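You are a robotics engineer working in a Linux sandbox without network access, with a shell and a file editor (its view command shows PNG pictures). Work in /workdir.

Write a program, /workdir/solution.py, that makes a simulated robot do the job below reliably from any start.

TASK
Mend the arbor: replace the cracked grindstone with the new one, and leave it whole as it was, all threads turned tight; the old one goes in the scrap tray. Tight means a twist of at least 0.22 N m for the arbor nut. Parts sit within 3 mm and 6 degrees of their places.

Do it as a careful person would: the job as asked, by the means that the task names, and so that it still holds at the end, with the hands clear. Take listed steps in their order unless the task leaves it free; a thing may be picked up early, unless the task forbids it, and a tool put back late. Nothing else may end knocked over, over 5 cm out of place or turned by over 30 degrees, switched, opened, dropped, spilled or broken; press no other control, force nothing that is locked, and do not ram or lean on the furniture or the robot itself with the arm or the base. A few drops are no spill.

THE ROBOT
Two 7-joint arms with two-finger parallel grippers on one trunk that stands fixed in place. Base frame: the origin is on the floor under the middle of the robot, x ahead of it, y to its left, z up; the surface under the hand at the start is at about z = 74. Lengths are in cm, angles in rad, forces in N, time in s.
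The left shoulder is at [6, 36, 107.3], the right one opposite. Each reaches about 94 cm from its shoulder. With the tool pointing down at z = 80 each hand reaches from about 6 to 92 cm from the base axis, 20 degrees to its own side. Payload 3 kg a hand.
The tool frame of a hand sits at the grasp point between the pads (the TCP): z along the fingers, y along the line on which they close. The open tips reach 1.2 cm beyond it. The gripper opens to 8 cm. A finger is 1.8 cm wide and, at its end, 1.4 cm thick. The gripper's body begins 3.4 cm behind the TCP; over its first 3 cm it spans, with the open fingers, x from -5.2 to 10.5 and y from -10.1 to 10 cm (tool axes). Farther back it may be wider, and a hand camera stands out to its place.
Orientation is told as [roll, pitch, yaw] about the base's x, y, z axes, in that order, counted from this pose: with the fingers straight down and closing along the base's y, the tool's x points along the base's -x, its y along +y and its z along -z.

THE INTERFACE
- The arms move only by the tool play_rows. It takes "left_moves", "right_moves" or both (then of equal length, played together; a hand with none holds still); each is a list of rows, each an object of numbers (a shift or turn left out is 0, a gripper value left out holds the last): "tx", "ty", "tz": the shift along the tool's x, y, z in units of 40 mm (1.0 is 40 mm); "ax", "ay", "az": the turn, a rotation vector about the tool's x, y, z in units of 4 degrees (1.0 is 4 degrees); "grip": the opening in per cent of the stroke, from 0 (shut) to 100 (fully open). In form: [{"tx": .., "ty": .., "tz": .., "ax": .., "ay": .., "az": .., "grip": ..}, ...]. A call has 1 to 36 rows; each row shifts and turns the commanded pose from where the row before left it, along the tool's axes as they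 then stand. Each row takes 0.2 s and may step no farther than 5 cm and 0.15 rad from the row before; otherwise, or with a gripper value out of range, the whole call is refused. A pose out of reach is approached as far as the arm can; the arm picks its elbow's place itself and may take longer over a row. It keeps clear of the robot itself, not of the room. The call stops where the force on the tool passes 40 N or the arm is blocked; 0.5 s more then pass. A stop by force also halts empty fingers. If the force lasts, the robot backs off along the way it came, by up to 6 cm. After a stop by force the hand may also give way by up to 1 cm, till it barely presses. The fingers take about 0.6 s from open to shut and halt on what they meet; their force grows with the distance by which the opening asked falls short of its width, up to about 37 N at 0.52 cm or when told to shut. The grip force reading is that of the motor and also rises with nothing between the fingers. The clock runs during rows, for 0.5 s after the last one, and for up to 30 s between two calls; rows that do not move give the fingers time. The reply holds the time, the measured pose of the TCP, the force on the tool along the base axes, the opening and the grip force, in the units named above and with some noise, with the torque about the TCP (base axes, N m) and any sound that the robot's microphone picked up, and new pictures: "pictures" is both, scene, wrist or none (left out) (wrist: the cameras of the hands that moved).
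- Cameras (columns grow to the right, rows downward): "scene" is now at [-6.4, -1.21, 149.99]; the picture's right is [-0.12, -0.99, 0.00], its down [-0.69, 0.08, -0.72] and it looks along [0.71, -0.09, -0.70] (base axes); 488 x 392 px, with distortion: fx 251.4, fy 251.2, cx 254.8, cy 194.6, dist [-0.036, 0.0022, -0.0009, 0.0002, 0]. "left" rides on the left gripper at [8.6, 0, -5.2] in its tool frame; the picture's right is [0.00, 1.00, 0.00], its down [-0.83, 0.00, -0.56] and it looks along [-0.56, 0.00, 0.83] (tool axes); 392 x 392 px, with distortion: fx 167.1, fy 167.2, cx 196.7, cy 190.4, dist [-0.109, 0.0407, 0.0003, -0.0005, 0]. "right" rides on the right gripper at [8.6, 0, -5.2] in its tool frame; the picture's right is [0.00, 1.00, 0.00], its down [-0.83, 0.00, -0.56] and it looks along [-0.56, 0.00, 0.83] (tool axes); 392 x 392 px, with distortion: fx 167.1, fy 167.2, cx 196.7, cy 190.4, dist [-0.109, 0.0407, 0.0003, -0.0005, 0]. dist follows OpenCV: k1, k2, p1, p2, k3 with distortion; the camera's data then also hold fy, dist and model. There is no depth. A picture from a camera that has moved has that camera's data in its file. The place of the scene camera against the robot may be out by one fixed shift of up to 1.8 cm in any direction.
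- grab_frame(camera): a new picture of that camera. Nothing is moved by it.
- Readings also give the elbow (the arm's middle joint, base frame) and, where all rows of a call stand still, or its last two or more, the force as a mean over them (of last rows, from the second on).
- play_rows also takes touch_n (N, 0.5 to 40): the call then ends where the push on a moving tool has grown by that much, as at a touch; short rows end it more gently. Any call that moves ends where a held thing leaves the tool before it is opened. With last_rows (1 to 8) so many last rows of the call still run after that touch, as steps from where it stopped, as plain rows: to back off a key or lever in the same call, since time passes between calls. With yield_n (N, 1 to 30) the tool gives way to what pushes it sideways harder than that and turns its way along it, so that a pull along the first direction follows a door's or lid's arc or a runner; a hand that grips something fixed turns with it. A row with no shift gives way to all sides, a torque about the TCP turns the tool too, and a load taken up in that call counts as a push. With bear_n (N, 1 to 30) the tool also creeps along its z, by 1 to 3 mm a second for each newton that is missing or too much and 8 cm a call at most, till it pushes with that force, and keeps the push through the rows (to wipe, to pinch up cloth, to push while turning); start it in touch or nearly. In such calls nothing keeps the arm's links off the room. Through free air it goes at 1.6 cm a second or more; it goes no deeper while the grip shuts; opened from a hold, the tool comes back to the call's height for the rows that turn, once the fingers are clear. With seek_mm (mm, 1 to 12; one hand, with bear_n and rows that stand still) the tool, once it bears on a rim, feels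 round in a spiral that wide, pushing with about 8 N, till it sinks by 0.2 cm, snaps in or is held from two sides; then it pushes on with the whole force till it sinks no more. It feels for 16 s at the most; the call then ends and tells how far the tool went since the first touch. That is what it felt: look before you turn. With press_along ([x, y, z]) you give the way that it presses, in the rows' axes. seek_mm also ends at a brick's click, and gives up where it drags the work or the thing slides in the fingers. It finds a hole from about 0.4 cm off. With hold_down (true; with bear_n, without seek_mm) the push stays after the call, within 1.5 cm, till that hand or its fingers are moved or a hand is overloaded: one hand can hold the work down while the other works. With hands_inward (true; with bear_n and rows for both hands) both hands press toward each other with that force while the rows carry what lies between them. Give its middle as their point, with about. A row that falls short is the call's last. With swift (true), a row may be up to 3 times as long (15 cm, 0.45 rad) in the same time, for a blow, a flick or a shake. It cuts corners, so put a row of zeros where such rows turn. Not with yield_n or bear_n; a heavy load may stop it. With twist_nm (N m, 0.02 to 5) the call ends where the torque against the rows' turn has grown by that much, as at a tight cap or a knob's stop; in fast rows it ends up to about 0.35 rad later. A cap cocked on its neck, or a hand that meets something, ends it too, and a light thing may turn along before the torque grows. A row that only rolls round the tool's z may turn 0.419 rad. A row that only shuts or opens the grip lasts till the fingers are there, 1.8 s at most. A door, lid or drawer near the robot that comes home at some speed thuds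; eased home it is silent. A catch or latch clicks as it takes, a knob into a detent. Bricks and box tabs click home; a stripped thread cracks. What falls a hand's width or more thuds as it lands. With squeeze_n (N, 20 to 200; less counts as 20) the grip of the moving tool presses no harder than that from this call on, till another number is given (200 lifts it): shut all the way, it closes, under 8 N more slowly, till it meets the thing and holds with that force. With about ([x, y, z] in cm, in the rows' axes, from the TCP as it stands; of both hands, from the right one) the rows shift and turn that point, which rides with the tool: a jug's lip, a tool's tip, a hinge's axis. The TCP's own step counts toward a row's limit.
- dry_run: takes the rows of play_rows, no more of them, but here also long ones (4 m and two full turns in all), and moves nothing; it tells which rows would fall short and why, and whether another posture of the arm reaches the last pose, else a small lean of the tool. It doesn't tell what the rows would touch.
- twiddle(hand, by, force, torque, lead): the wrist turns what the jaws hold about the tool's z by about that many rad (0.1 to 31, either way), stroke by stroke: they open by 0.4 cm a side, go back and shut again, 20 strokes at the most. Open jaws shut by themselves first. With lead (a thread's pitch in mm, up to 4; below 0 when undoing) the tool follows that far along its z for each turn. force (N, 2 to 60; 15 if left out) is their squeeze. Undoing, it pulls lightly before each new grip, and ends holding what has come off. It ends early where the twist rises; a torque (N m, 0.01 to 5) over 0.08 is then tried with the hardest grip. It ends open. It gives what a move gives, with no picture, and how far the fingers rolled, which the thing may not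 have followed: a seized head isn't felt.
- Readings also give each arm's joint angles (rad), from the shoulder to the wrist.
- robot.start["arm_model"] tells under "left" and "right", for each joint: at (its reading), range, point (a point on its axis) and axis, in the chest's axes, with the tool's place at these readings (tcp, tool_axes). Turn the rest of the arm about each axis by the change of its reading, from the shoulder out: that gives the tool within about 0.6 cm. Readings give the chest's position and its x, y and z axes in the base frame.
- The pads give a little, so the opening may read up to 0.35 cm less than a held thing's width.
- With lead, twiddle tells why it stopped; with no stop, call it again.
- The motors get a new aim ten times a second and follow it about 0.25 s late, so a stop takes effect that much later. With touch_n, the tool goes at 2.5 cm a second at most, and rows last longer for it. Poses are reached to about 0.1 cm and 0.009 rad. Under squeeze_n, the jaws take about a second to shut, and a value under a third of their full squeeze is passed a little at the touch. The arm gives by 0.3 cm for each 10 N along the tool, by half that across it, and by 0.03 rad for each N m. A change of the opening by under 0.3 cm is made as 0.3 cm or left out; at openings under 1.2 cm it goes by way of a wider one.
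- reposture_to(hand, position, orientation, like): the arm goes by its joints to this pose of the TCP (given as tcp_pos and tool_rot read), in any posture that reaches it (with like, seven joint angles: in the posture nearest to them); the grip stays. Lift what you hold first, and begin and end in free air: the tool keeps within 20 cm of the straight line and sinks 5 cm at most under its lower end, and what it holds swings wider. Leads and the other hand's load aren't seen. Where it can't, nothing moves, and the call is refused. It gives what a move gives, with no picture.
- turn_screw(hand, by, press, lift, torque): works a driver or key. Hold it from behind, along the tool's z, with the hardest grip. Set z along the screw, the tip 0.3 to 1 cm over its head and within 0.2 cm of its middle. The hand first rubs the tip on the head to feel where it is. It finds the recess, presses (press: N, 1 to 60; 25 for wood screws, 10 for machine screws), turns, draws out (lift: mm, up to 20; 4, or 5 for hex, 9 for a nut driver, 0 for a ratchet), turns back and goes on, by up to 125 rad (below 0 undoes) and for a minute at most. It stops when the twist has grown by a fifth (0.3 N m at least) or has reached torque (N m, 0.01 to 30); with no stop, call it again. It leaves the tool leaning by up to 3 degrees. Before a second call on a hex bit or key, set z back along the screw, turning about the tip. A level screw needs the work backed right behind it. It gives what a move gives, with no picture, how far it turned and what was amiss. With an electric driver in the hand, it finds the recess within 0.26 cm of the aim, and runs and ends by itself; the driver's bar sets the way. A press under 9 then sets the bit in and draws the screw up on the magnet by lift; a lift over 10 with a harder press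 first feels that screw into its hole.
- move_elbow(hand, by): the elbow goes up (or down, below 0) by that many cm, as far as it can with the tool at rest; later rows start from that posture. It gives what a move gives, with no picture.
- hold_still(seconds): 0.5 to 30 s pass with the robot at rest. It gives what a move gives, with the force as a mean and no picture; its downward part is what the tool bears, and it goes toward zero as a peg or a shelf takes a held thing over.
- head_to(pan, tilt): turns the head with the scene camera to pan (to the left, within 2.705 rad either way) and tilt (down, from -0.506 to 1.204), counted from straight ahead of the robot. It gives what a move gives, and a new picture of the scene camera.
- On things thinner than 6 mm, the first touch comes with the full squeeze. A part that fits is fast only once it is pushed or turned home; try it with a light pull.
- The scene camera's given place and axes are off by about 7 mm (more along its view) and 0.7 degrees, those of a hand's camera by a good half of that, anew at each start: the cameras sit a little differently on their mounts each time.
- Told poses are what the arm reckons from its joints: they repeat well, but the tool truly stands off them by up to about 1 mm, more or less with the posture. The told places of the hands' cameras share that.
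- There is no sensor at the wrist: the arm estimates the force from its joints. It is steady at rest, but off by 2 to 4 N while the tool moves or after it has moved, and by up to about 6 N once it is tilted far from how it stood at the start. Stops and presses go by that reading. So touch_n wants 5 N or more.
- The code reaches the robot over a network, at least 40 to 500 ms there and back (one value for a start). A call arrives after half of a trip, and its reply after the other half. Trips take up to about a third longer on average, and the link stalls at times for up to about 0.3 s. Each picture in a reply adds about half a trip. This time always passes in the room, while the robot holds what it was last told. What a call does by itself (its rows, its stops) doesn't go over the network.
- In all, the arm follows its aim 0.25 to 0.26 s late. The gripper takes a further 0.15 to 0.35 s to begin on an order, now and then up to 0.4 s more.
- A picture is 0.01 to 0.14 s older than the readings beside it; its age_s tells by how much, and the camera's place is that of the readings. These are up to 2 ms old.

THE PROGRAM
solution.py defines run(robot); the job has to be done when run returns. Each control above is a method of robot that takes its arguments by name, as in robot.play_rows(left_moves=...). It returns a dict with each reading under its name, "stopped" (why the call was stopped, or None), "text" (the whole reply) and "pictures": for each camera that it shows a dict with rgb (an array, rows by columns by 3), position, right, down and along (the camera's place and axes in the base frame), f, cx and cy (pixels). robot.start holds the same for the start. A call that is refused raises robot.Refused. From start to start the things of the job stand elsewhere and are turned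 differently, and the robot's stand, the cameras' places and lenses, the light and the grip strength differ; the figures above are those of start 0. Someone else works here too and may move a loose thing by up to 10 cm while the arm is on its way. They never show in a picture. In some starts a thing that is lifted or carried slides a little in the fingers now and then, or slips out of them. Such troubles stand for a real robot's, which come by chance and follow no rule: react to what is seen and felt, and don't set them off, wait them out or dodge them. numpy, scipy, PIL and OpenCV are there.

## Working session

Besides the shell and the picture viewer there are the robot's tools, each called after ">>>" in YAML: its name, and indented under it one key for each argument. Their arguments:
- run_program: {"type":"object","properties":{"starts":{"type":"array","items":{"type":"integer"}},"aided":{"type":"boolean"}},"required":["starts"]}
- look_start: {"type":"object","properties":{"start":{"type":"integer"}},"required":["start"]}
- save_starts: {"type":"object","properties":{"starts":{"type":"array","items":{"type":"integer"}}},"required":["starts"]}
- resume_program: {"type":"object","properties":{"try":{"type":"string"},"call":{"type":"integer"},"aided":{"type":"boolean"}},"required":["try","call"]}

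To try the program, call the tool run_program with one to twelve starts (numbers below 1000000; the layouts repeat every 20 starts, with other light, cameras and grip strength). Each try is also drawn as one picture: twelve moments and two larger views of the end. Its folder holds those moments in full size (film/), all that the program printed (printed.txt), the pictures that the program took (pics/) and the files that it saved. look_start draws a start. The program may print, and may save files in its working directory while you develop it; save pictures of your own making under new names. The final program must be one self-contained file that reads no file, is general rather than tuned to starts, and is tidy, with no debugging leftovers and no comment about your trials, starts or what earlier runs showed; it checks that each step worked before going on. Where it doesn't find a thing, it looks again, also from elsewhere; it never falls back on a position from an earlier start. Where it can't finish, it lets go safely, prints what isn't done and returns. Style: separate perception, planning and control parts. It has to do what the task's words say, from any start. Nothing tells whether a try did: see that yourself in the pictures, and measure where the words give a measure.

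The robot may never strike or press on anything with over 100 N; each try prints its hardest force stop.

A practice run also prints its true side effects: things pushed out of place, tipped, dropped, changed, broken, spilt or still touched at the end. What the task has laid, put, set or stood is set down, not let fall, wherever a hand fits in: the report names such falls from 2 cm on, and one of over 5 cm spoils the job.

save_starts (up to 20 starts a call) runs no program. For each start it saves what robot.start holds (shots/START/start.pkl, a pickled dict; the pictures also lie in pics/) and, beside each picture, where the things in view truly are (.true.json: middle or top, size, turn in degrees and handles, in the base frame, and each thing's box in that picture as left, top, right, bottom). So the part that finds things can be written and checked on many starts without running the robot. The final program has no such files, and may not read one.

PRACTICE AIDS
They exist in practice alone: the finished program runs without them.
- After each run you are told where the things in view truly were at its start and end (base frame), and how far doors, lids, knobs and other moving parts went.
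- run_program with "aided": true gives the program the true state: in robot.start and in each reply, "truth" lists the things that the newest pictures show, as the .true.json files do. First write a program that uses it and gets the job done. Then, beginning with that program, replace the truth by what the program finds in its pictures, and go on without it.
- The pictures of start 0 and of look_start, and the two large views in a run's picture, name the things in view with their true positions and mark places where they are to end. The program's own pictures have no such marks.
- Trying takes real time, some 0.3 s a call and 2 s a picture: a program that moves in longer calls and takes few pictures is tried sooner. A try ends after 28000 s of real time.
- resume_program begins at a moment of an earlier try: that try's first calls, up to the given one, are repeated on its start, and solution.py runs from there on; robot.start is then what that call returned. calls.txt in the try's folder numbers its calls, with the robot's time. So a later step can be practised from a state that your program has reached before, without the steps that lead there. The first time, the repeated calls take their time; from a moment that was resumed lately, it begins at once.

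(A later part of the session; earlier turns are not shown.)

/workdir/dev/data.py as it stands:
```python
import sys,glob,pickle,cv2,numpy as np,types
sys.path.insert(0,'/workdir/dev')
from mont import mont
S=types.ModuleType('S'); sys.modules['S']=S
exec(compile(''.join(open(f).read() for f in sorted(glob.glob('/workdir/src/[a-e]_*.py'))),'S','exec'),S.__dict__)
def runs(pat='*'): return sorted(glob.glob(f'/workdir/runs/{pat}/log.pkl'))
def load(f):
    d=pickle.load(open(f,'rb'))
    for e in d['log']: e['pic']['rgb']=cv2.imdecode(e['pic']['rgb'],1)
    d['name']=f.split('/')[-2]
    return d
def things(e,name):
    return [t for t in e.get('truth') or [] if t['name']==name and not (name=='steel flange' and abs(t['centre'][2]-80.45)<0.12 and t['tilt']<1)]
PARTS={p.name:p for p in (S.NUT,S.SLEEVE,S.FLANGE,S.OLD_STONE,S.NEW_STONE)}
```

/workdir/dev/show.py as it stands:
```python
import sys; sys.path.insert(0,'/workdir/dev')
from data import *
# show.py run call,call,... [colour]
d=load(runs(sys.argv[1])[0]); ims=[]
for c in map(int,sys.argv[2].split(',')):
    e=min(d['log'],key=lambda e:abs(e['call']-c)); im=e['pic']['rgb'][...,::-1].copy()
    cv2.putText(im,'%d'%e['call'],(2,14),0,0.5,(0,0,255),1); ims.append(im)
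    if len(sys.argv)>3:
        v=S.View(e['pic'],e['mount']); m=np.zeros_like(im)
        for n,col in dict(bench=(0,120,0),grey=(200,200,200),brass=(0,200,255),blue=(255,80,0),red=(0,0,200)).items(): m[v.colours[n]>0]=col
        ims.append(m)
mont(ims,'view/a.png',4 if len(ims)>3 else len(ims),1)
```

```bash
cd /workdir && awk '$1>=298 && $1<=338' runs/032_start22/notes.txt | grep -v hover | cut -c1-170; python3 dev/show.py 032_start22 315,323,327,350; for s in 28 31; do echo == $s; grep -E "##|!!|STOP.*limit|blocked|close_on|take_level.*False|  de |newcomers" runs/032_start$s/notes.txt | cut -c1-185 | awk -v s=$s '(s==28&&$1>165&&$1<300)||(s==31&&$1>600)' | head -30; done
```

```text
300    lift_off cracked grindstone -> True
302     ['heard: thud']
303 ## DROP cracked grindstone at [-3.09  6.32]
306    find_part cracked grindstone [68.39 -9.69 74.  ] 14 -> [ 65.34 -10.21  74.  ]
311    lower 81.70 -> 0.14
312    find_part cracked grindstone [ 65.34 -10.21  74.  ] 1.50 -> [ 65.34 -10.26  74.  ]
316    lower 76.70 -> 1.50
319    take_level right cracked grindstone [ 65.34 -10.21  74.  ] Stance[ 65.34 -10.21  76.7 ] yaw 0.2 lean 0.00 open 7.4 room 0.9 -> False
320    find_part cracked grindstone [ 65.5 -10.2  74. ] 14 -> [ 65.34 -10.24  74.  ]
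331    de 1.28 [ 65.34 -10.21   0.02   0.01  -2.04]
331    fit_pose cracked grindstone [ 65.34 -10.24  74.  ] -> [[ 65.34 -10.21  75.3 ],[-0.01 -0.01  1.  ]]
331 ## truth [([65.4, -10.2, 75.2], 0)] rel [-6.19  5.81] Stance[ 65.34 -10.21  75.6 ] yaw 0.2 lean 0.00 open 7.0 room 0.8
331 > retrieve right cracked grindstone [ 65.34 -10.21  75.3 ] [-0.01 -0.01  1.  ]
335    lower 75.60 -> 2.63
337    close_on cracked grindstone False gap 0.00 -> False
== 28
175    de 1.14 [68.45 -7.35  0.28  1.32 -0.1 ]
175 ## truth [] rel [-8.06  3.62] Stance[67.81 -7.06 75.94] yaw 1.5 lean -0.42 open 3.2 room 0.4
181    close_on spacer sleeve False gap 2.43 -> True
197    take_level right spacer sleeve [ 67.53 -24.01  74.  ] Stance[ 67.53 -24.01  75.4 ] yaw 0.0 lean 0.00 open 4.0 room 2.8 -> False
199 ## truth []
204    newcomers [[67.5, -24.0]]
215    de 1.03 [ 66.65 -23.56   0.01   1.52   1.6 ]
215 ## truth [] rel [ -9.86 -12.58] Stance[ 66.65 -23.56  75.66] yaw 1.4 lean 0.42 open 3.6 room 2.4
221    close_on spacer sleeve False gap 0.00 -> False
225 ## truth []
231    newcomers [[77.0, -20.0], [67.5, -24.5]]
242    de 0.56 [ 75.05 -19.62   2.6    1.34   0.16]
254    de 0.69 [ 66.64 -23.72   0.04   1.52   1.49]
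259    newcomers [[77.0, -20.0], [68.0, -24.5]]
263    newcomers [[70.0, -11.0], [83.5, -15.5], [99.0, 27.0], [64.0, -13.5], [77.5, -23.0], [52.5, -22.0], [63.0, -24.0], [68.5, -26.5]]
276    de 0.56 [68.86 -9.95  2.49  1.52 -1.4 ]
286    de 0.26 [ 81.53 -13.53   0.     1.21   0.12]
297    de 0.47 [101.02  24.99   1.38   1.2   -0.87]
== 31
619    de 1.65 [ 55.77 -44.49   0.01   0.04   2.88]
619 ## truth [([55.6, -44.5, 74.7], 180)] rel [  9.25 -33.51] Stance[ 55.77 -44.49  75.41] yaw -0.9 lean 0.00 open 4.8 room 2.3
626    close_on arbor nut False gap 0.00 -> False
639    take_level right arbor nut [ 55.73 -44.51  74.  ] Stance[ 55.73 -44.51  75.4 ] yaw -0.9 lean 0.00 open 5.2 room 2.3 -> False
658    de 1.65 [ 55.75 -44.5    0.     0.04   1.81]
658 ## truth [([55.6, -44.5, 74.7], 180)] rel [  9.24 -33.52] Stance[ 55.75 -44.5   75.4 ] yaw -0.9 lean 0.00 open 4.8 room 2.3
661    STOP stopped in row 21 (right hand): the force on the tool passed its limit at 40 N (the readin [55.77, -44.53, 81.84]
663    close_on arbor nut False gap 0.00 -> False
675    take_level right arbor nut [ 55.74 -44.52  74.  ] Stance[ 55.74 -44.52  75.4 ] yaw -0.9 lean 0.00 open 5.2 room 2.3 -> False
694    de 1.65 [ 55.75 -44.48   0.03   0.03   1.59]
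694 ## truth [([55.6, -44.5, 74.7], 180)] rel [  9.24 -33.5 ] Stance[ 55.75 -44.48  75.43] yaw -0.9 lean 0.00 open 4.8 room 2.3
699    close_on arbor nut False gap 0.00 -> False
706    STOP stopped in row 20 (right hand): the force on the tool passed its limit at 40 N (the readin [55.75, -44.61, 81.89]
711    take_level right arbor nut [ 55.72 -44.54  74.  ] Stance[ 55.72 -44.54  75.4 ] yaw -0.9 lean 0.00 open 5.2 room 2.2 -> False
731    de 1.65 [ 55.75 -44.51   0.     0.02   1.33]
731 ## truth [([55.6, -44.5, 74.7], 180)] rel [  9.24 -33.53] Stance[ 55.75 -44.51  75.4 ] yaw -0.9 lean 0.00 open 4.8 room 2.3
736    close_on arbor nut False gap 0.00 -> False
742    STOP stopped in row 20 (right hand): the force on the tool passed its limit at 40 N (the readin [55.7, -44.6, 81.9]
747    take_level right arbor nut [ 55.73 -44.52  74.  ] Stance[ 55.73 -44.52  75.4 ] yaw -0.9 lean 0.00 open 5.2 room 2.3 -> False
768    de 1.64 [ 55.74 -44.48   0.06   0.01   1.43]
768 ## truth [([55.6, -44.5, 74.7], 180)] rel [  9.23 -33.5 ] Stance[ 55.74 -44.48  75.46] yaw -0.9 lean 0.00 open 4.8 room 2.3
771    STOP stopped in row 20 (right hand): the force on the tool passed its limit at 40 N (the readin [55.86, -44.57, 81.92]
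773    close_on arbor nut False gap 0.00 -> False
787    take_level right arbor nut [ 55.73 -44.51  74.  ] Stance[ 55.73 -44.51  75.4 ] yaw -0.9 lean 0.00 open 5.2 room 2.3 -> False
787 !! Trouble the fingers get no hold of the arbor nut in carry [('right', array([ 55.85, -44.55,  91.12]), 5.22, None), ('left', array([ 41.98,  38.04, 109.99]), 8.0, None)]
```

View /workdir/view/a.png

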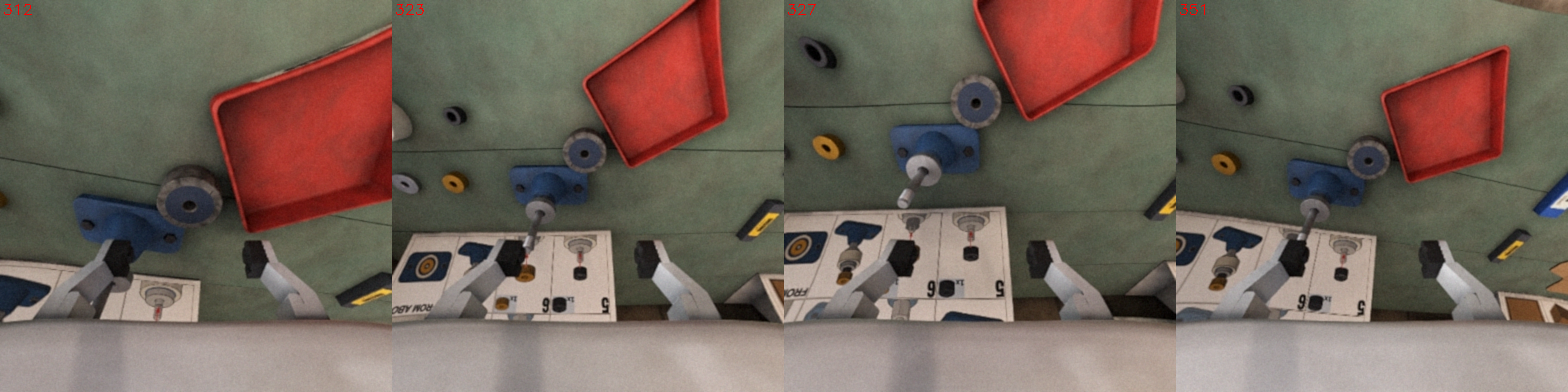

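```bash
cd /workdir && grep -E "##|!!|> carry|rel |put_on|lift_off|close_on|take_level|heard|lay " runs/032_start31/notes.txt | cut -c1-165 | awk '$1>440 && $1<612'
```

```text
451    take_level right steel flange [ 34.25 -30.87  74.  ] Stance[ 34.25 -30.87  75.4 ] yaw 0.0 lean 0.00 open 5.6 room 2.3 -> True
458     ['heard: thud']
459 ## DROP steel flange at [0.17 0.88]
466    close_on steel flange True gap 0.96 -> False
468    lift_off steel flange -> False
481    take_level right steel flange [41.02 -1.91 74.  ] Stance[41.02 -1.91 75.4 ] yaw -0.9 lean 0.00 open 5.6 room 2.4 -> True
486    rel [ 0.01 -0.   84.77] [(74.7, 156.0)]
486    put_on right steel flange -> True
486 > carry right spacer sleeve fn
499    take_level right spacer sleeve [34.11 -1.45 74.  ] Stance[34.11 -1.45 75.4 ] yaw 0.2 lean 0.00 open 4.0 room 2.0 -> True
502     ['heard: thud']
503 ## DROP spacer sleeve at [-1.56 -1.81]
510    close_on spacer sleeve True gap 0.96 -> False
512    lift_off spacer sleeve -> False
513 ## truth [([43.0, -19.1, 75.1], 90)]
529 ## truth [([43.0, -19.1, 75.1], 90)] rel [-3.36 -8.15] Stance[ 43.15 -19.13  75.72] yaw 1.0 lean 0.42 open 3.6 room 1.6
535    close_on spacer sleeve False gap 2.14 -> True
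558    take_level right spacer sleeve [ 41.58 -27.49  74.  ] Stance[ 41.58 -27.49  75.4 ] yaw 0.0 lean 0.00 open 4.0 room 3.8 -> True
563    rel [ 0.08 -0.05 85.68] [(74.7, 156.0)]
563    put_on right spacer sleeve -> True
563 > carry right arbor nut fn
576    take_level right arbor nut [ 35.57 -21.94  74.  ] Stance[ 35.57 -21.94  75.4 ] yaw 0.0 lean 0.00 open 5.2 room 6.2 -> True
579 ## DROP arbor nut at [ 0.63 -2.24]
586    close_on arbor nut True gap 0.00 -> False
588    close_on arbor nut True gap 0.00 -> False
590    lift_off arbor nut -> False
591 ## truth [([55.6, -44.5, 74.7], 180)]
```

```bash
cd /workdir && grep -E "##|!!|> carry|rel \[ *-?0|put_on|lift_off|close_on|take_level|heard|lay " runs/032_start31/notes.txt | cut -c1-165 | awk '$1>100 && $1<440'
```

```text
115    lift_off arbor nut -> True
119 ## DROP arbor nut at [0.06 0.94]
126    close_on arbor nut True gap 0.00 -> False
128    close_on arbor nut True gap 0.00 -> False
130    lift_off arbor nut -> False
131 ## truth [([50.8, 2.1, 75.7], 90)]
149 ## truth [([50.8, 2.1, 75.7], 90)] rel [ 4.47 13.04] Stance[50.98  2.07 76.09] yaw 0.3 lean 0.00 open 4.8 room 0.3
155    close_on arbor nut False gap 3.47 -> True
178    take_level right arbor nut [ 35.58 -21.99  74.  ] Stance[ 35.58 -21.99  75.4 ] yaw 0.0 lean 0.00 open 5.2 room 4.4 -> True
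186    lay right arbor nut [ 35.58 -21.99  74.  ] -> True
186 > carry right spacer sleeve fn
193    lift_off spacer sleeve -> True
195     ['heard: thud']
196 ## DROP spacer sleeve at [-0.42  6.77]
203    close_on spacer sleeve True gap 0.96 -> False
205    lift_off spacer sleeve -> False
206 ## truth [([52.2, 8.1, 74.7], 0)]
222 ## truth [([52.2, 8.1, 74.7], 0)] rel [ 5.89 19.1 ] Stance[52.4   8.13 75.4 ] yaw 0.0 lean 0.00 open 3.6 room 0.5
227    close_on spacer sleeve False gap 2.11 -> True
252    take_level right spacer sleeve [34.08 -1.49 74.  ] Stance[34.08 -1.49 75.4 ] yaw 0.2 lean 0.00 open 4.0 room 2.3 -> True
260    lay right spacer sleeve [34.08 -1.49 74.  ] -> True
260 > carry right steel flange fn
268    lift_off steel flange -> True
270     ['heard: thud']
271 ## DROP steel flange at [-3.79  3.44]
278    close_on steel flange True gap 0.96 -> False
280    lift_off steel flange -> False
281 ## truth [([31.6, -8.0, 74.4], 180)]
297 ## truth [([31.6, -8.0, 74.4], 180)] rel [-14.73   3.01] Stance[31.78 -7.97 75.4 ] yaw 0.2 lean 0.00 open 5.2 room 2.2
303    close_on steel flange False gap 3.70 -> True
327    take_level right steel flange [ 34.08 -30.99  74.  ] Stance[ 34.08 -30.99  75.4 ] yaw 0.0 lean 0.00 open 5.6 room 2.4 -> True
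337    lay right steel flange [ 34.08 -30.99  74.  ] -> True
337 > carry right cracked grindstone fn
349    lift_off cracked grindstone -> True
351     ['heard: thud']
352 ## DROP cracked grindstone at [ 0.8  -5.34]
359    close_on cracked grindstone True gap 0.96 -> False
361    lift_off cracked grindstone -> False
373    take_level right cracked grindstone [ 51.65 -20.9   74.  ] Stance[ 51.65 -20.9   76.7 ] yaw 0.0 lean 0.00 open 7.4 room 0.2 -> True
385    lay right cracked grindstone [40.88 12.04 74.4 ] -> True
389 > carry right new grindstone fn
402    take_level right new grindstone [ 44.24 -32.26  74.  ] Stance[ 44.24 -32.26  76.7 ] yaw 0.0 lean 0.00 open 7.4 room 6.5 -> True
406 ## DROP new grindstone at [-0.88 -0.44]
413    close_on new grindstone True gap 0.96 -> False
415    lift_off new grindstone -> False
428    take_level right new grindstone [ 39.49 -14.04  74.  ] Stance[ 39.49 -14.04  76.7 ] yaw -0.3 lean 0.00 open 7.4 room 1.4 -> True
435    rel [-0.04 -0.01 83.55] []
435    put_on right new grindstone -> True
435 > carry right steel flange fn
```

```bash
cd /workdir && python3 dev/show.py 032_start31 609,613,617,634
```

```text
(no output)
```

View /workdir/view/a.png

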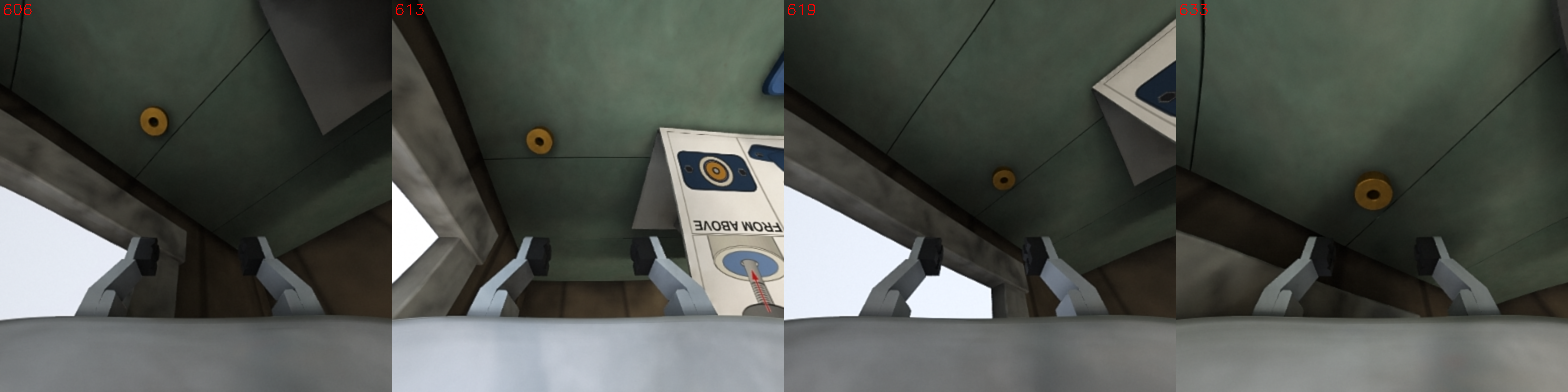

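```bash
cd /workdir && cat src/a_head.py src/b_percept.py
```

```text
"""Replace the cracked grindstone on the arbor with the new one.

The right hand unscrews the nut, parks nut, sleeve and flange on the bench, lays the cracked stone in the
scrap tray, stacks the new stone, flange and sleeve on the shaft and turns the nut tight. The left hand helps
where the tray is out of the right hand's reach. Lengths are in cm, angles in rad, places in the base frame.
"""
from contextlib import suppress
from dataclasses import dataclass
from functools import partial
from itertools import chain, product

import cv2
import numpy as np
from scipy import ndimage, optimize
from scipy.spatial.transform import Rotation


# ======================================================================================================
# The things of the job
# ======================================================================================================

@dataclass(frozen=True)
class Part:
    """A ring that sits on the arbor's shaft."""
    name: str
    radius: float
    height: float
    seat: float           # z of its underside on the assembled arbor
    grip: float           # height of the TCP over its underside while it is held
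    face: tuple           # rings on its face: radius, colour, least and most log brightness over the ground's
    label: float = 0.0    # radius of the paper label on its face
    least_outline: float = 0.45     # edge strength below which a sighting is not believed

    @property
    def colour(self):
        return self.face[0][1]

    def half_depth(self, tilt):
        """Height of its middle over its lowest point."""
        return self.radius * np.sin(tilt) + self.height / 2 * np.cos(tilt)


BENCH_Z = 74.0
NUT = Part('arbor nut', 1.7, 1.5, BENCH_Z + 11.7, 1.4, ((1.15, 'brass', -0.5, 9), (0.2, 'any', -9, 0.0)))
SLEEVE = Part('spacer sleeve', 1.1, 1.4, BENCH_Z + 10.3, 1.4, ((0.85, 'grey', -1.6, 0.35), (0.2, 'any', -9, -1.0)))
FLANGE = Part('steel flange', 1.9, 0.9, BENCH_Z + 9.4, 1.4, ((1.3, 'grey', -0.3, 9), (0.2, 'any', -9, -0.2)))
OLD_STONE = Part('cracked grindstone', 2.8, 2.5, BENCH_Z + 6.9, 2.7,
                 ((2.4, 'grey', -1.0, 0.5), (1.3, 'blue', -1.0, 0.3), (0.2, 'any', -9, -0.4)), 1.95, 0.3)
NEW_STONE = Part('new grindstone', 2.8, 2.5, BENCH_Z + 6.9, 2.7,
                 ((2.4, 'grey', 0.4, 9), (1.3, 'blue', 0.1, 9)), 1.95)

BORE_RADIUS = 0.6
SHAFT_TIP_Z = BENCH_Z + 12.6
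THREAD_PITCH = 0.15
ARBOR_PROFILE = ((2.5, 2.5), (1.9, 6.9), (0.5, 12.6))    # radius and height of cone, lower flange and shaft
PLATE_REACH, PLATE_HEIGHT = 7.5, 1.1
TRAY_SIZE, TRAY_HEIGHT, TRAY_FLOOR_Z = (13.0, 12.0), 3.0, BENCH_Z + 0.4
UP = np.array([0.0, 0.0, 1.0])


def at(xy, z):
    return np.array([xy[0], xy[1], z], float)


def distance(a, b):
    """Distance between two places as seen from above."""
    return float(np.hypot(a[0] - b[0], a[1] - b[1]))


def tool_axes(yaw, lean=0.0, roll=0.0):
    """Tool axes as columns; with all angles zero the fingers point down and close along y."""
    return Rotation.from_euler('xyz', [roll, -lean, yaw]).as_matrix() @ np.diag([-1.0, 1.0, -1.0])


# ======================================================================================================
# Perception
# ======================================================================================================

class View:
    """A picture with its camera's place, and its colours judged against the green of the bench."""

    def __init__(self, picture, mount=None):
        self.picture = picture
        self.remount(np.zeros(6) if mount is None else mount)
        rgb = picture['rgb'].astype(np.float32)
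        self.tones = np.log(cv2.GaussianBlur(rgb, (0, 0), 0.6) + 12)
        log = np.log(cv2.GaussianBlur(rgb, (0, 0), 0.8) + 4)
        green = log[..., 1] - (log[..., 0] + log[..., 2]) / 2
        warm = (log[..., 0] - log[..., 2]) / 2
        likely_bench = (green > 0.07) & (np.abs(warm) < 0.2)
        self.light = log.max(axis=2)
        if likely_bench.mean() > 0.02:
            green += 0.13 - np.median(green[likely_bench])
            warm -= np.median(warm[likely_bench])
            self.light -= np.median(self.light[likely_bench])
        dark = (self.light < -0.6) & (green < 0.065) & (green > -0.3) & (warm > -0.11)
        masks = {'bench': (green > 0.065) & (np.abs(warm) < 0.15),
                 'grey': (np.abs(green) < 0.075) & (np.abs(warm) < 0.2) | dark,
                 'brass': (warm > 0.3) & (green > 0.08),
                 'blue': warm < -0.11,
                 'red': (warm > 0.2) & (green < -0.2)}
        masks.update(ground=masks['bench'] | masks['red'], any=np.ones(green.shape))
        self.colours = {name: mask.astype(np.float32) for name, mask in masks.items()}

    def remount(self, mount):
        """Correct the camera's told place by a shift and a turn in its own axes."""
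        axes = np.array([self.picture[key] for key in ('right', 'down', 'along')], float).T
        self.position = np.array(self.picture['position'], float) + axes @ mount[:3]
        self.axes = axes @ Rotation.from_rotvec(mount[3:]).as_matrix()

    def project(self, points):
        """Pixel columns and rows of points; those that the camera cannot see land far outside."""
        local = (np.asarray(points, float) - self.position) @ self.axes
        depth = np.maximum(local[..., 2], 1e-3)
        x, y = local[..., 0] / depth, local[..., 1] / depth
        k1, k2, p1, p2, k3 = self.picture['dist']
        r2 = np.minimum(x * x + y * y, 4.0)
        gain = 1 + r2 * (k1 + r2 * (k2 + r2 * k3))
        column = self.picture['f'] * (x * gain + 2 * p1 * x * y + p2 * (r2 + 2 * x * x)) + self.picture['cx']
        row = self.picture['fy'] * (y * gain + p1 * (r2 + 2 * y * y) + 2 * p2 * x * y) + self.picture['cy']
        return np.where((r2 < 4.0)[..., None], np.stack([column, row], axis=-1), -1e4)

    def read(self, image, pixels):
        return ndimage.map_coordinates(image, [pixels[..., 1], pixels[..., 0]], order=1)

    def shows(self, colour, points):
        """1 where the points have that colour in the picture, else 0."""
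        return self.read(self.colours[colour], self.project(points))

    def circle(self, centres, radius, count=24, normals=UP, far_rise=0.0):
        """Circles round the centres, begun towards the camera; their far halves may be raised along the normals."""
        centres, normals = np.asarray(centres, float)[..., None, :], normals[..., None, :]
        angles = (np.arange(count)[:, None] + 0.5) * 2 * np.pi / count
        across = np.cross(normals, self.position - centres)
        across /= np.linalg.norm(across, axis=-1, keepdims=True) + 1e-9
        spokes = np.cos(angles) * np.cross(across, normals) + np.sin(angles) * across
        return centres + radius * spokes + far_rise * (np.cos(angles) < 0) * normals

    def share(self, colour, *circle, **options):
        """How much of each circle has that colour."""
        return self.shows(colour, self.circle(*circle, **options)).mean(axis=-1)

    def edges(self, *circle):
        """How strong an edge the picture shows at each point of the circles, from 0 to 1."""
        pixels = self.project(self.circle(*circle))
        along = np.roll(pixels, 1, axis=-2) - np.roll(pixels, -1, axis=-2)
        along /= np.linalg.norm(along, axis=-1, keepdims=True) + 1e-9
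        across = along[..., ::-1] * (1, -1)
        step = np.maximum(self.step(pixels, across) - self.step(pixels, along), 0)
        return step / (step + 0.3)

    def step(self, pixels, way):
        """How much the colour changes at the pixels along that way."""
        return np.linalg.norm([self.read(tone, pixels + way) - self.read(tone, pixels - way)
                               for tone in np.moveaxis(self.tones, -1, 0)], axis=0)


def grid(middle, half_widths, spacing):
    """Points round the middle, as far as the three half widths."""
    ticks = [np.arange(-round(half / spacing), round(half / spacing) + 1) * spacing for half in half_widths]
    return np.asarray(middle, float) + np.stack(np.meshgrid(*ticks, indexing='ij'), axis=-1)


def outline_match(view, part, places, normals=UP):
    """How well the rims of the part, with its underside at each of the places, fall on edges of the picture."""
    bevel = 0.035
    top = places + normals * (part.height - bevel)
    foot = view.edges(places + normals * bevel, part.radius - bevel, 40, normals)
    rims = [view.edges(top, part.radius - bevel, 40, normals), foot[..., :9], foot[..., -9:],
            view.edges(top, BORE_RADIUS, 20, normals)]
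    if part.label:
        rims.append(view.edges(top + normals * bevel, part.label, 40, normals))
    return np.concatenate(rims, axis=-1).mean(axis=-1)


def silhouette_match(view, part, middles, axes):
    """How well the silhouette of the part is filled with its colour, and how sharply it ends."""
    angles = np.arange(24) * np.pi / 12
    ways = np.stack([np.cos(angles), np.sin(angles)], axis=-1)
    centres = view.project(middles)[..., None, :]
    rims = np.concatenate([view.circle(middles + end * part.height * axes, part.radius - 0.04, 20, axes)
                           for end in (-0.5, 0.5)], axis=-2)
    extents = ((view.project(rims) - centres) @ ways.T).max(axis=-2, keepdims=True)
    border = centres + ways * (extents / np.maximum(ways @ ways.T, 1e-3)).min(axis=-1, keepdims=True)
    inside, outside = (view.read(view.colours[part.colour], border + pixels * ways) for pixels in (-2.0, 3.0))
    step = view.step(border, ways)
    return np.mean(inside * (1 - 0.5 * outside) * (0.5 + step / (step + 1.0)), axis=-1)


def colour_match(view, part, places):
    """How well the face of the part has its colours at each of the places, with bare ground round it."""
    surround = view.project(view.circle(places, part.radius + 0.6, 12, far_rise=part.height))
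    ground_light = np.median(view.read(view.light, surround), axis=-1, keepdims=True)
    match = np.minimum(view.read(view.colours['ground'], surround).mean(axis=-1) / 0.7, 1.0)
    for radius, colour, darkest, lightest in part.face:
        ring = view.project(view.circle(places + (0, 0, part.height), radius, 10))
        light = view.read(view.light, ring) - ground_light
        match = match * (view.read(view.colours[colour], ring) * (darkest < light) * (light < lightest)).mean(axis=-1)
    sight = view.position - places
    return match * (sight[..., 2] > 0.5 * np.linalg.norm(sight, axis=-1))


def fit_outline(view, part, guess, half_widths):
    """The place near the guess where the part's outline fits best, and how well."""
    place, spacing, half_widths = guess, 0.08, np.array(half_widths, float)
    for _ in range(3):
        places = grid(place, half_widths, spacing).reshape(-1, 3)
        match = outline_match(view, part, places)
        place = places[np.argmax(match)]
        half_widths, spacing = np.minimum(half_widths, spacing), spacing / 3
    return place, float(match.max())


def peaks(scores, places, least, count):
    """The places of the highest local peaks of a map of scores."""
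    smooth = ndimage.uniform_filter(scores, 3) + scores
    tops = (smooth == ndimage.maximum_filter(smooth, 9)) & (scores >= least)
    return places[tops][np.argsort(-smooth[tops])[:count]]


def find_part(views, part, near, radius):
    """The middle of the underside of the part, if a view shows it lying flat round that place, else None."""
    places = grid(near, (radius, radius, 0), 0.25)[:, :, 0]
    best, best_score = None, 0.0
    for view in views:
        for guess in peaks(colour_match(view, part, places), places, 0.3, 6):
            place, outline = fit_outline(view, part, guess, (0.55, 0.55, 0))
            colour = colour_match(view, part, place)
            if outline > part.least_outline and colour > 0.4 and outline * colour > best_score:
                best, best_score = place, outline * colour
    return best


def find_newcomers(views, earlier_views, part, places, possible):
    """Those of the possible places where two views show a blob of the part's colour and size that is new."""
    places = places + (0, 0, 0.7 * part.radius)
    size = np.hypot(part.radius, part.height / 2)

    def blobs(view):
        core, middle, surround = (view.share(part.colour, places, ring, 8, view.axes[:, 2])
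                                  for ring in (0.3 * size, 0.65 * size, size + 0.5))
        return ndimage.maximum_filter(np.maximum((core + middle) / 2 - surround, 0), 3)

    now, before = (np.sort([blobs(view) for view in some], axis=0)[-2] for some in (views, earlier_views))
    return peaks((now - ndimage.maximum_filter(before, 3)) * possible, places, 0.25, 8)


def fit_pose(views, part, guess):
    """Middle and axis of the part, lying any way up near the guess, or None if the views don't show it there."""
    def pose(unknowns):
        x, y, lift, tilt, azimuth = unknowns
        middles = np.stack([x, y, BENCH_Z + lift + part.half_depth(tilt)], axis=-1)
        return middles, np.stack([np.sin(tilt) * np.cos(azimuth), np.sin(tilt) * np.sin(azimuth), np.cos(tilt)], -1)

    def mismatch(unknowns):
        middles, axes = pose(unknowns)
        matches = []
        for view in views:
            normals = axes * np.sign(np.sum((view.position - middles) * axes, axis=-1, keepdims=True))
            matches.append(silhouette_match(view, part, middles, axes)
                           + outline_match(view, part, middles - normals * part.height / 2, normals))
        return -np.sort(matches, axis=0)[len(views) // 3:].mean(axis=0)

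    bounds = [(guess[0] - 2, guess[0] + 2), (guess[1] - 2, guess[1] + 2), (0, 2.6), (0, np.pi / 2), (-np.pi, np.pi)]
    fit = optimize.differential_evolution(mismatch, bounds, strategy='randtobest1bin', popsize=50, maxiter=50,
                                          tol=0.002, polish=False, vectorized=True, updating='deferred', seed=0)
    return pose(fit.x) if -fit.fun > 0.85 else None


def is_bare(view, place, radius):
    """Whether the view shows nothing but bench round that place."""
    return np.mean([view.share('bench', place, ring) for ring in np.linspace(0.3, radius, 5)]) > 0.9


def find_arbor(views):
    """Where a brass nut stands over a blue plate with bare bench round it, or None."""
    places = grid((60, 0, BENCH_Z), (45, 60, 0), 0.5)[:, :, 0]
    best, best_score = None, 0.25
    for view in views:
        nut = view.share('brass', places + (0, 0, NUT.seat + 1.0 - BENCH_Z), 1.1, 8)
        plate = view.share('blue', places + (0, 0, 1.0), 3.0, 16)
        scores = ndimage.uniform_filter(nut * plate * view.share('bench', places, PLATE_REACH + 0.5, 16), 3)
        if scores.max() > best_score:
            best, best_score = places.reshape(-1, 3)[np.argmax(scores), :2], scores.max()
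    return best


@dataclass
class Tray:
    centre: np.ndarray
    size: np.ndarray
    yaw: float

    def rim_distance(self, x, y):
        """Distance of places from the tray's outer wall, below zero inside."""
        dx, dy, cos, sin = x - self.centre[0], y - self.centre[1], np.cos(self.yaw), np.sin(self.yaw)
        return np.maximum(np.abs(dx * cos + dy * sin) - self.size[0] / 2,
                          np.abs(dy * cos - dx * sin) - self.size[1] / 2)


def find_tray(views, near, radius):
    """The red tray, from the view that shows its footprint most nearly whole, or None."""
    places = grid(at(near, BENCH_Z + 0.1), (radius, radius, 0), 0.2)[:, :, 0]
    best, least_error = None, 1.0
    for view in views:
        outlines, _ = cv2.findContours(view.colours['red'].astype(np.uint8), cv2.RETR_EXTERNAL, cv2.CHAIN_APPROX_NONE)
        for outline in outlines:
            if cv2.contourArea(outline) < 300:
                continue
            hull = cv2.fillConvexPoly(np.zeros_like(view.light), cv2.convexHull(outline), 1.0)
            inside = np.all([view.read(hull, view.project(places + (0, 0, z))) > 0.5
                             for z in (0, TRAY_HEIGHT - 0.2)], axis=0)
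            if inside.any():
                centre, size, angle = cv2.minAreaRect(places[inside][:, :2].astype(np.float32))
                error = np.abs(np.sort(size) - np.sort(TRAY_SIZE)).max()
                if error < least_error:
                    best, least_error = Tray(np.array(centre), np.array(size), np.radians(angle)), error
    return best


def calibrate(views, part, guess):
    """How a hand's camera really sits and where the part is, from views at several yaws; None if they disagree."""
    mount, place = np.zeros(6), np.array(guess, float)
    middle = np.array([0, 0, part.height / 2])

    def misfit(unknowns, pixels):
        errors = []
        for view, pixel in zip(views, pixels):
            view.remount(unknowns[:6])
            errors.extend(view.project(at(unknowns[6:], place[2]) + middle) - pixel)
        return np.concatenate([errors, unknowns[:3] / 0.8, unknowns[3:6] / 0.016])

    for half_width in (1.6, 0.5, 0.2):
        sightings = [fit_outline(view, part, place, (half_width, half_width, 0)) for view in views]
        pixels = [view.project(seen + middle) for view, (seen, _) in zip(views, sightings)]
        fit = optimize.least_squares(misfit, [*mount, *place[:2]], args=(pixels,), loss='soft_l1', f_scale=0.5,
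                                     x_scale='jac')
        mount, place = fit.x[:6], at(fit.x[6:], place[2])
        errors = np.abs(misfit(fit.x, pixels)[:-6])
    if np.median([match for _, match in sightings]) < part.least_outline or errors.mean() > 0.8:
        return None
    return mount, place


def felt_centre(*poses):
    """The middle of a fixed round thing, from two poses (position, axes) of a hand that grips it."""
    normals = np.array([axes[:2, 1] for _, axes in poses])
    return np.linalg.solve(normals, [normal @ position[:2] for normal, (position, _) in zip(normals, poses)])
```

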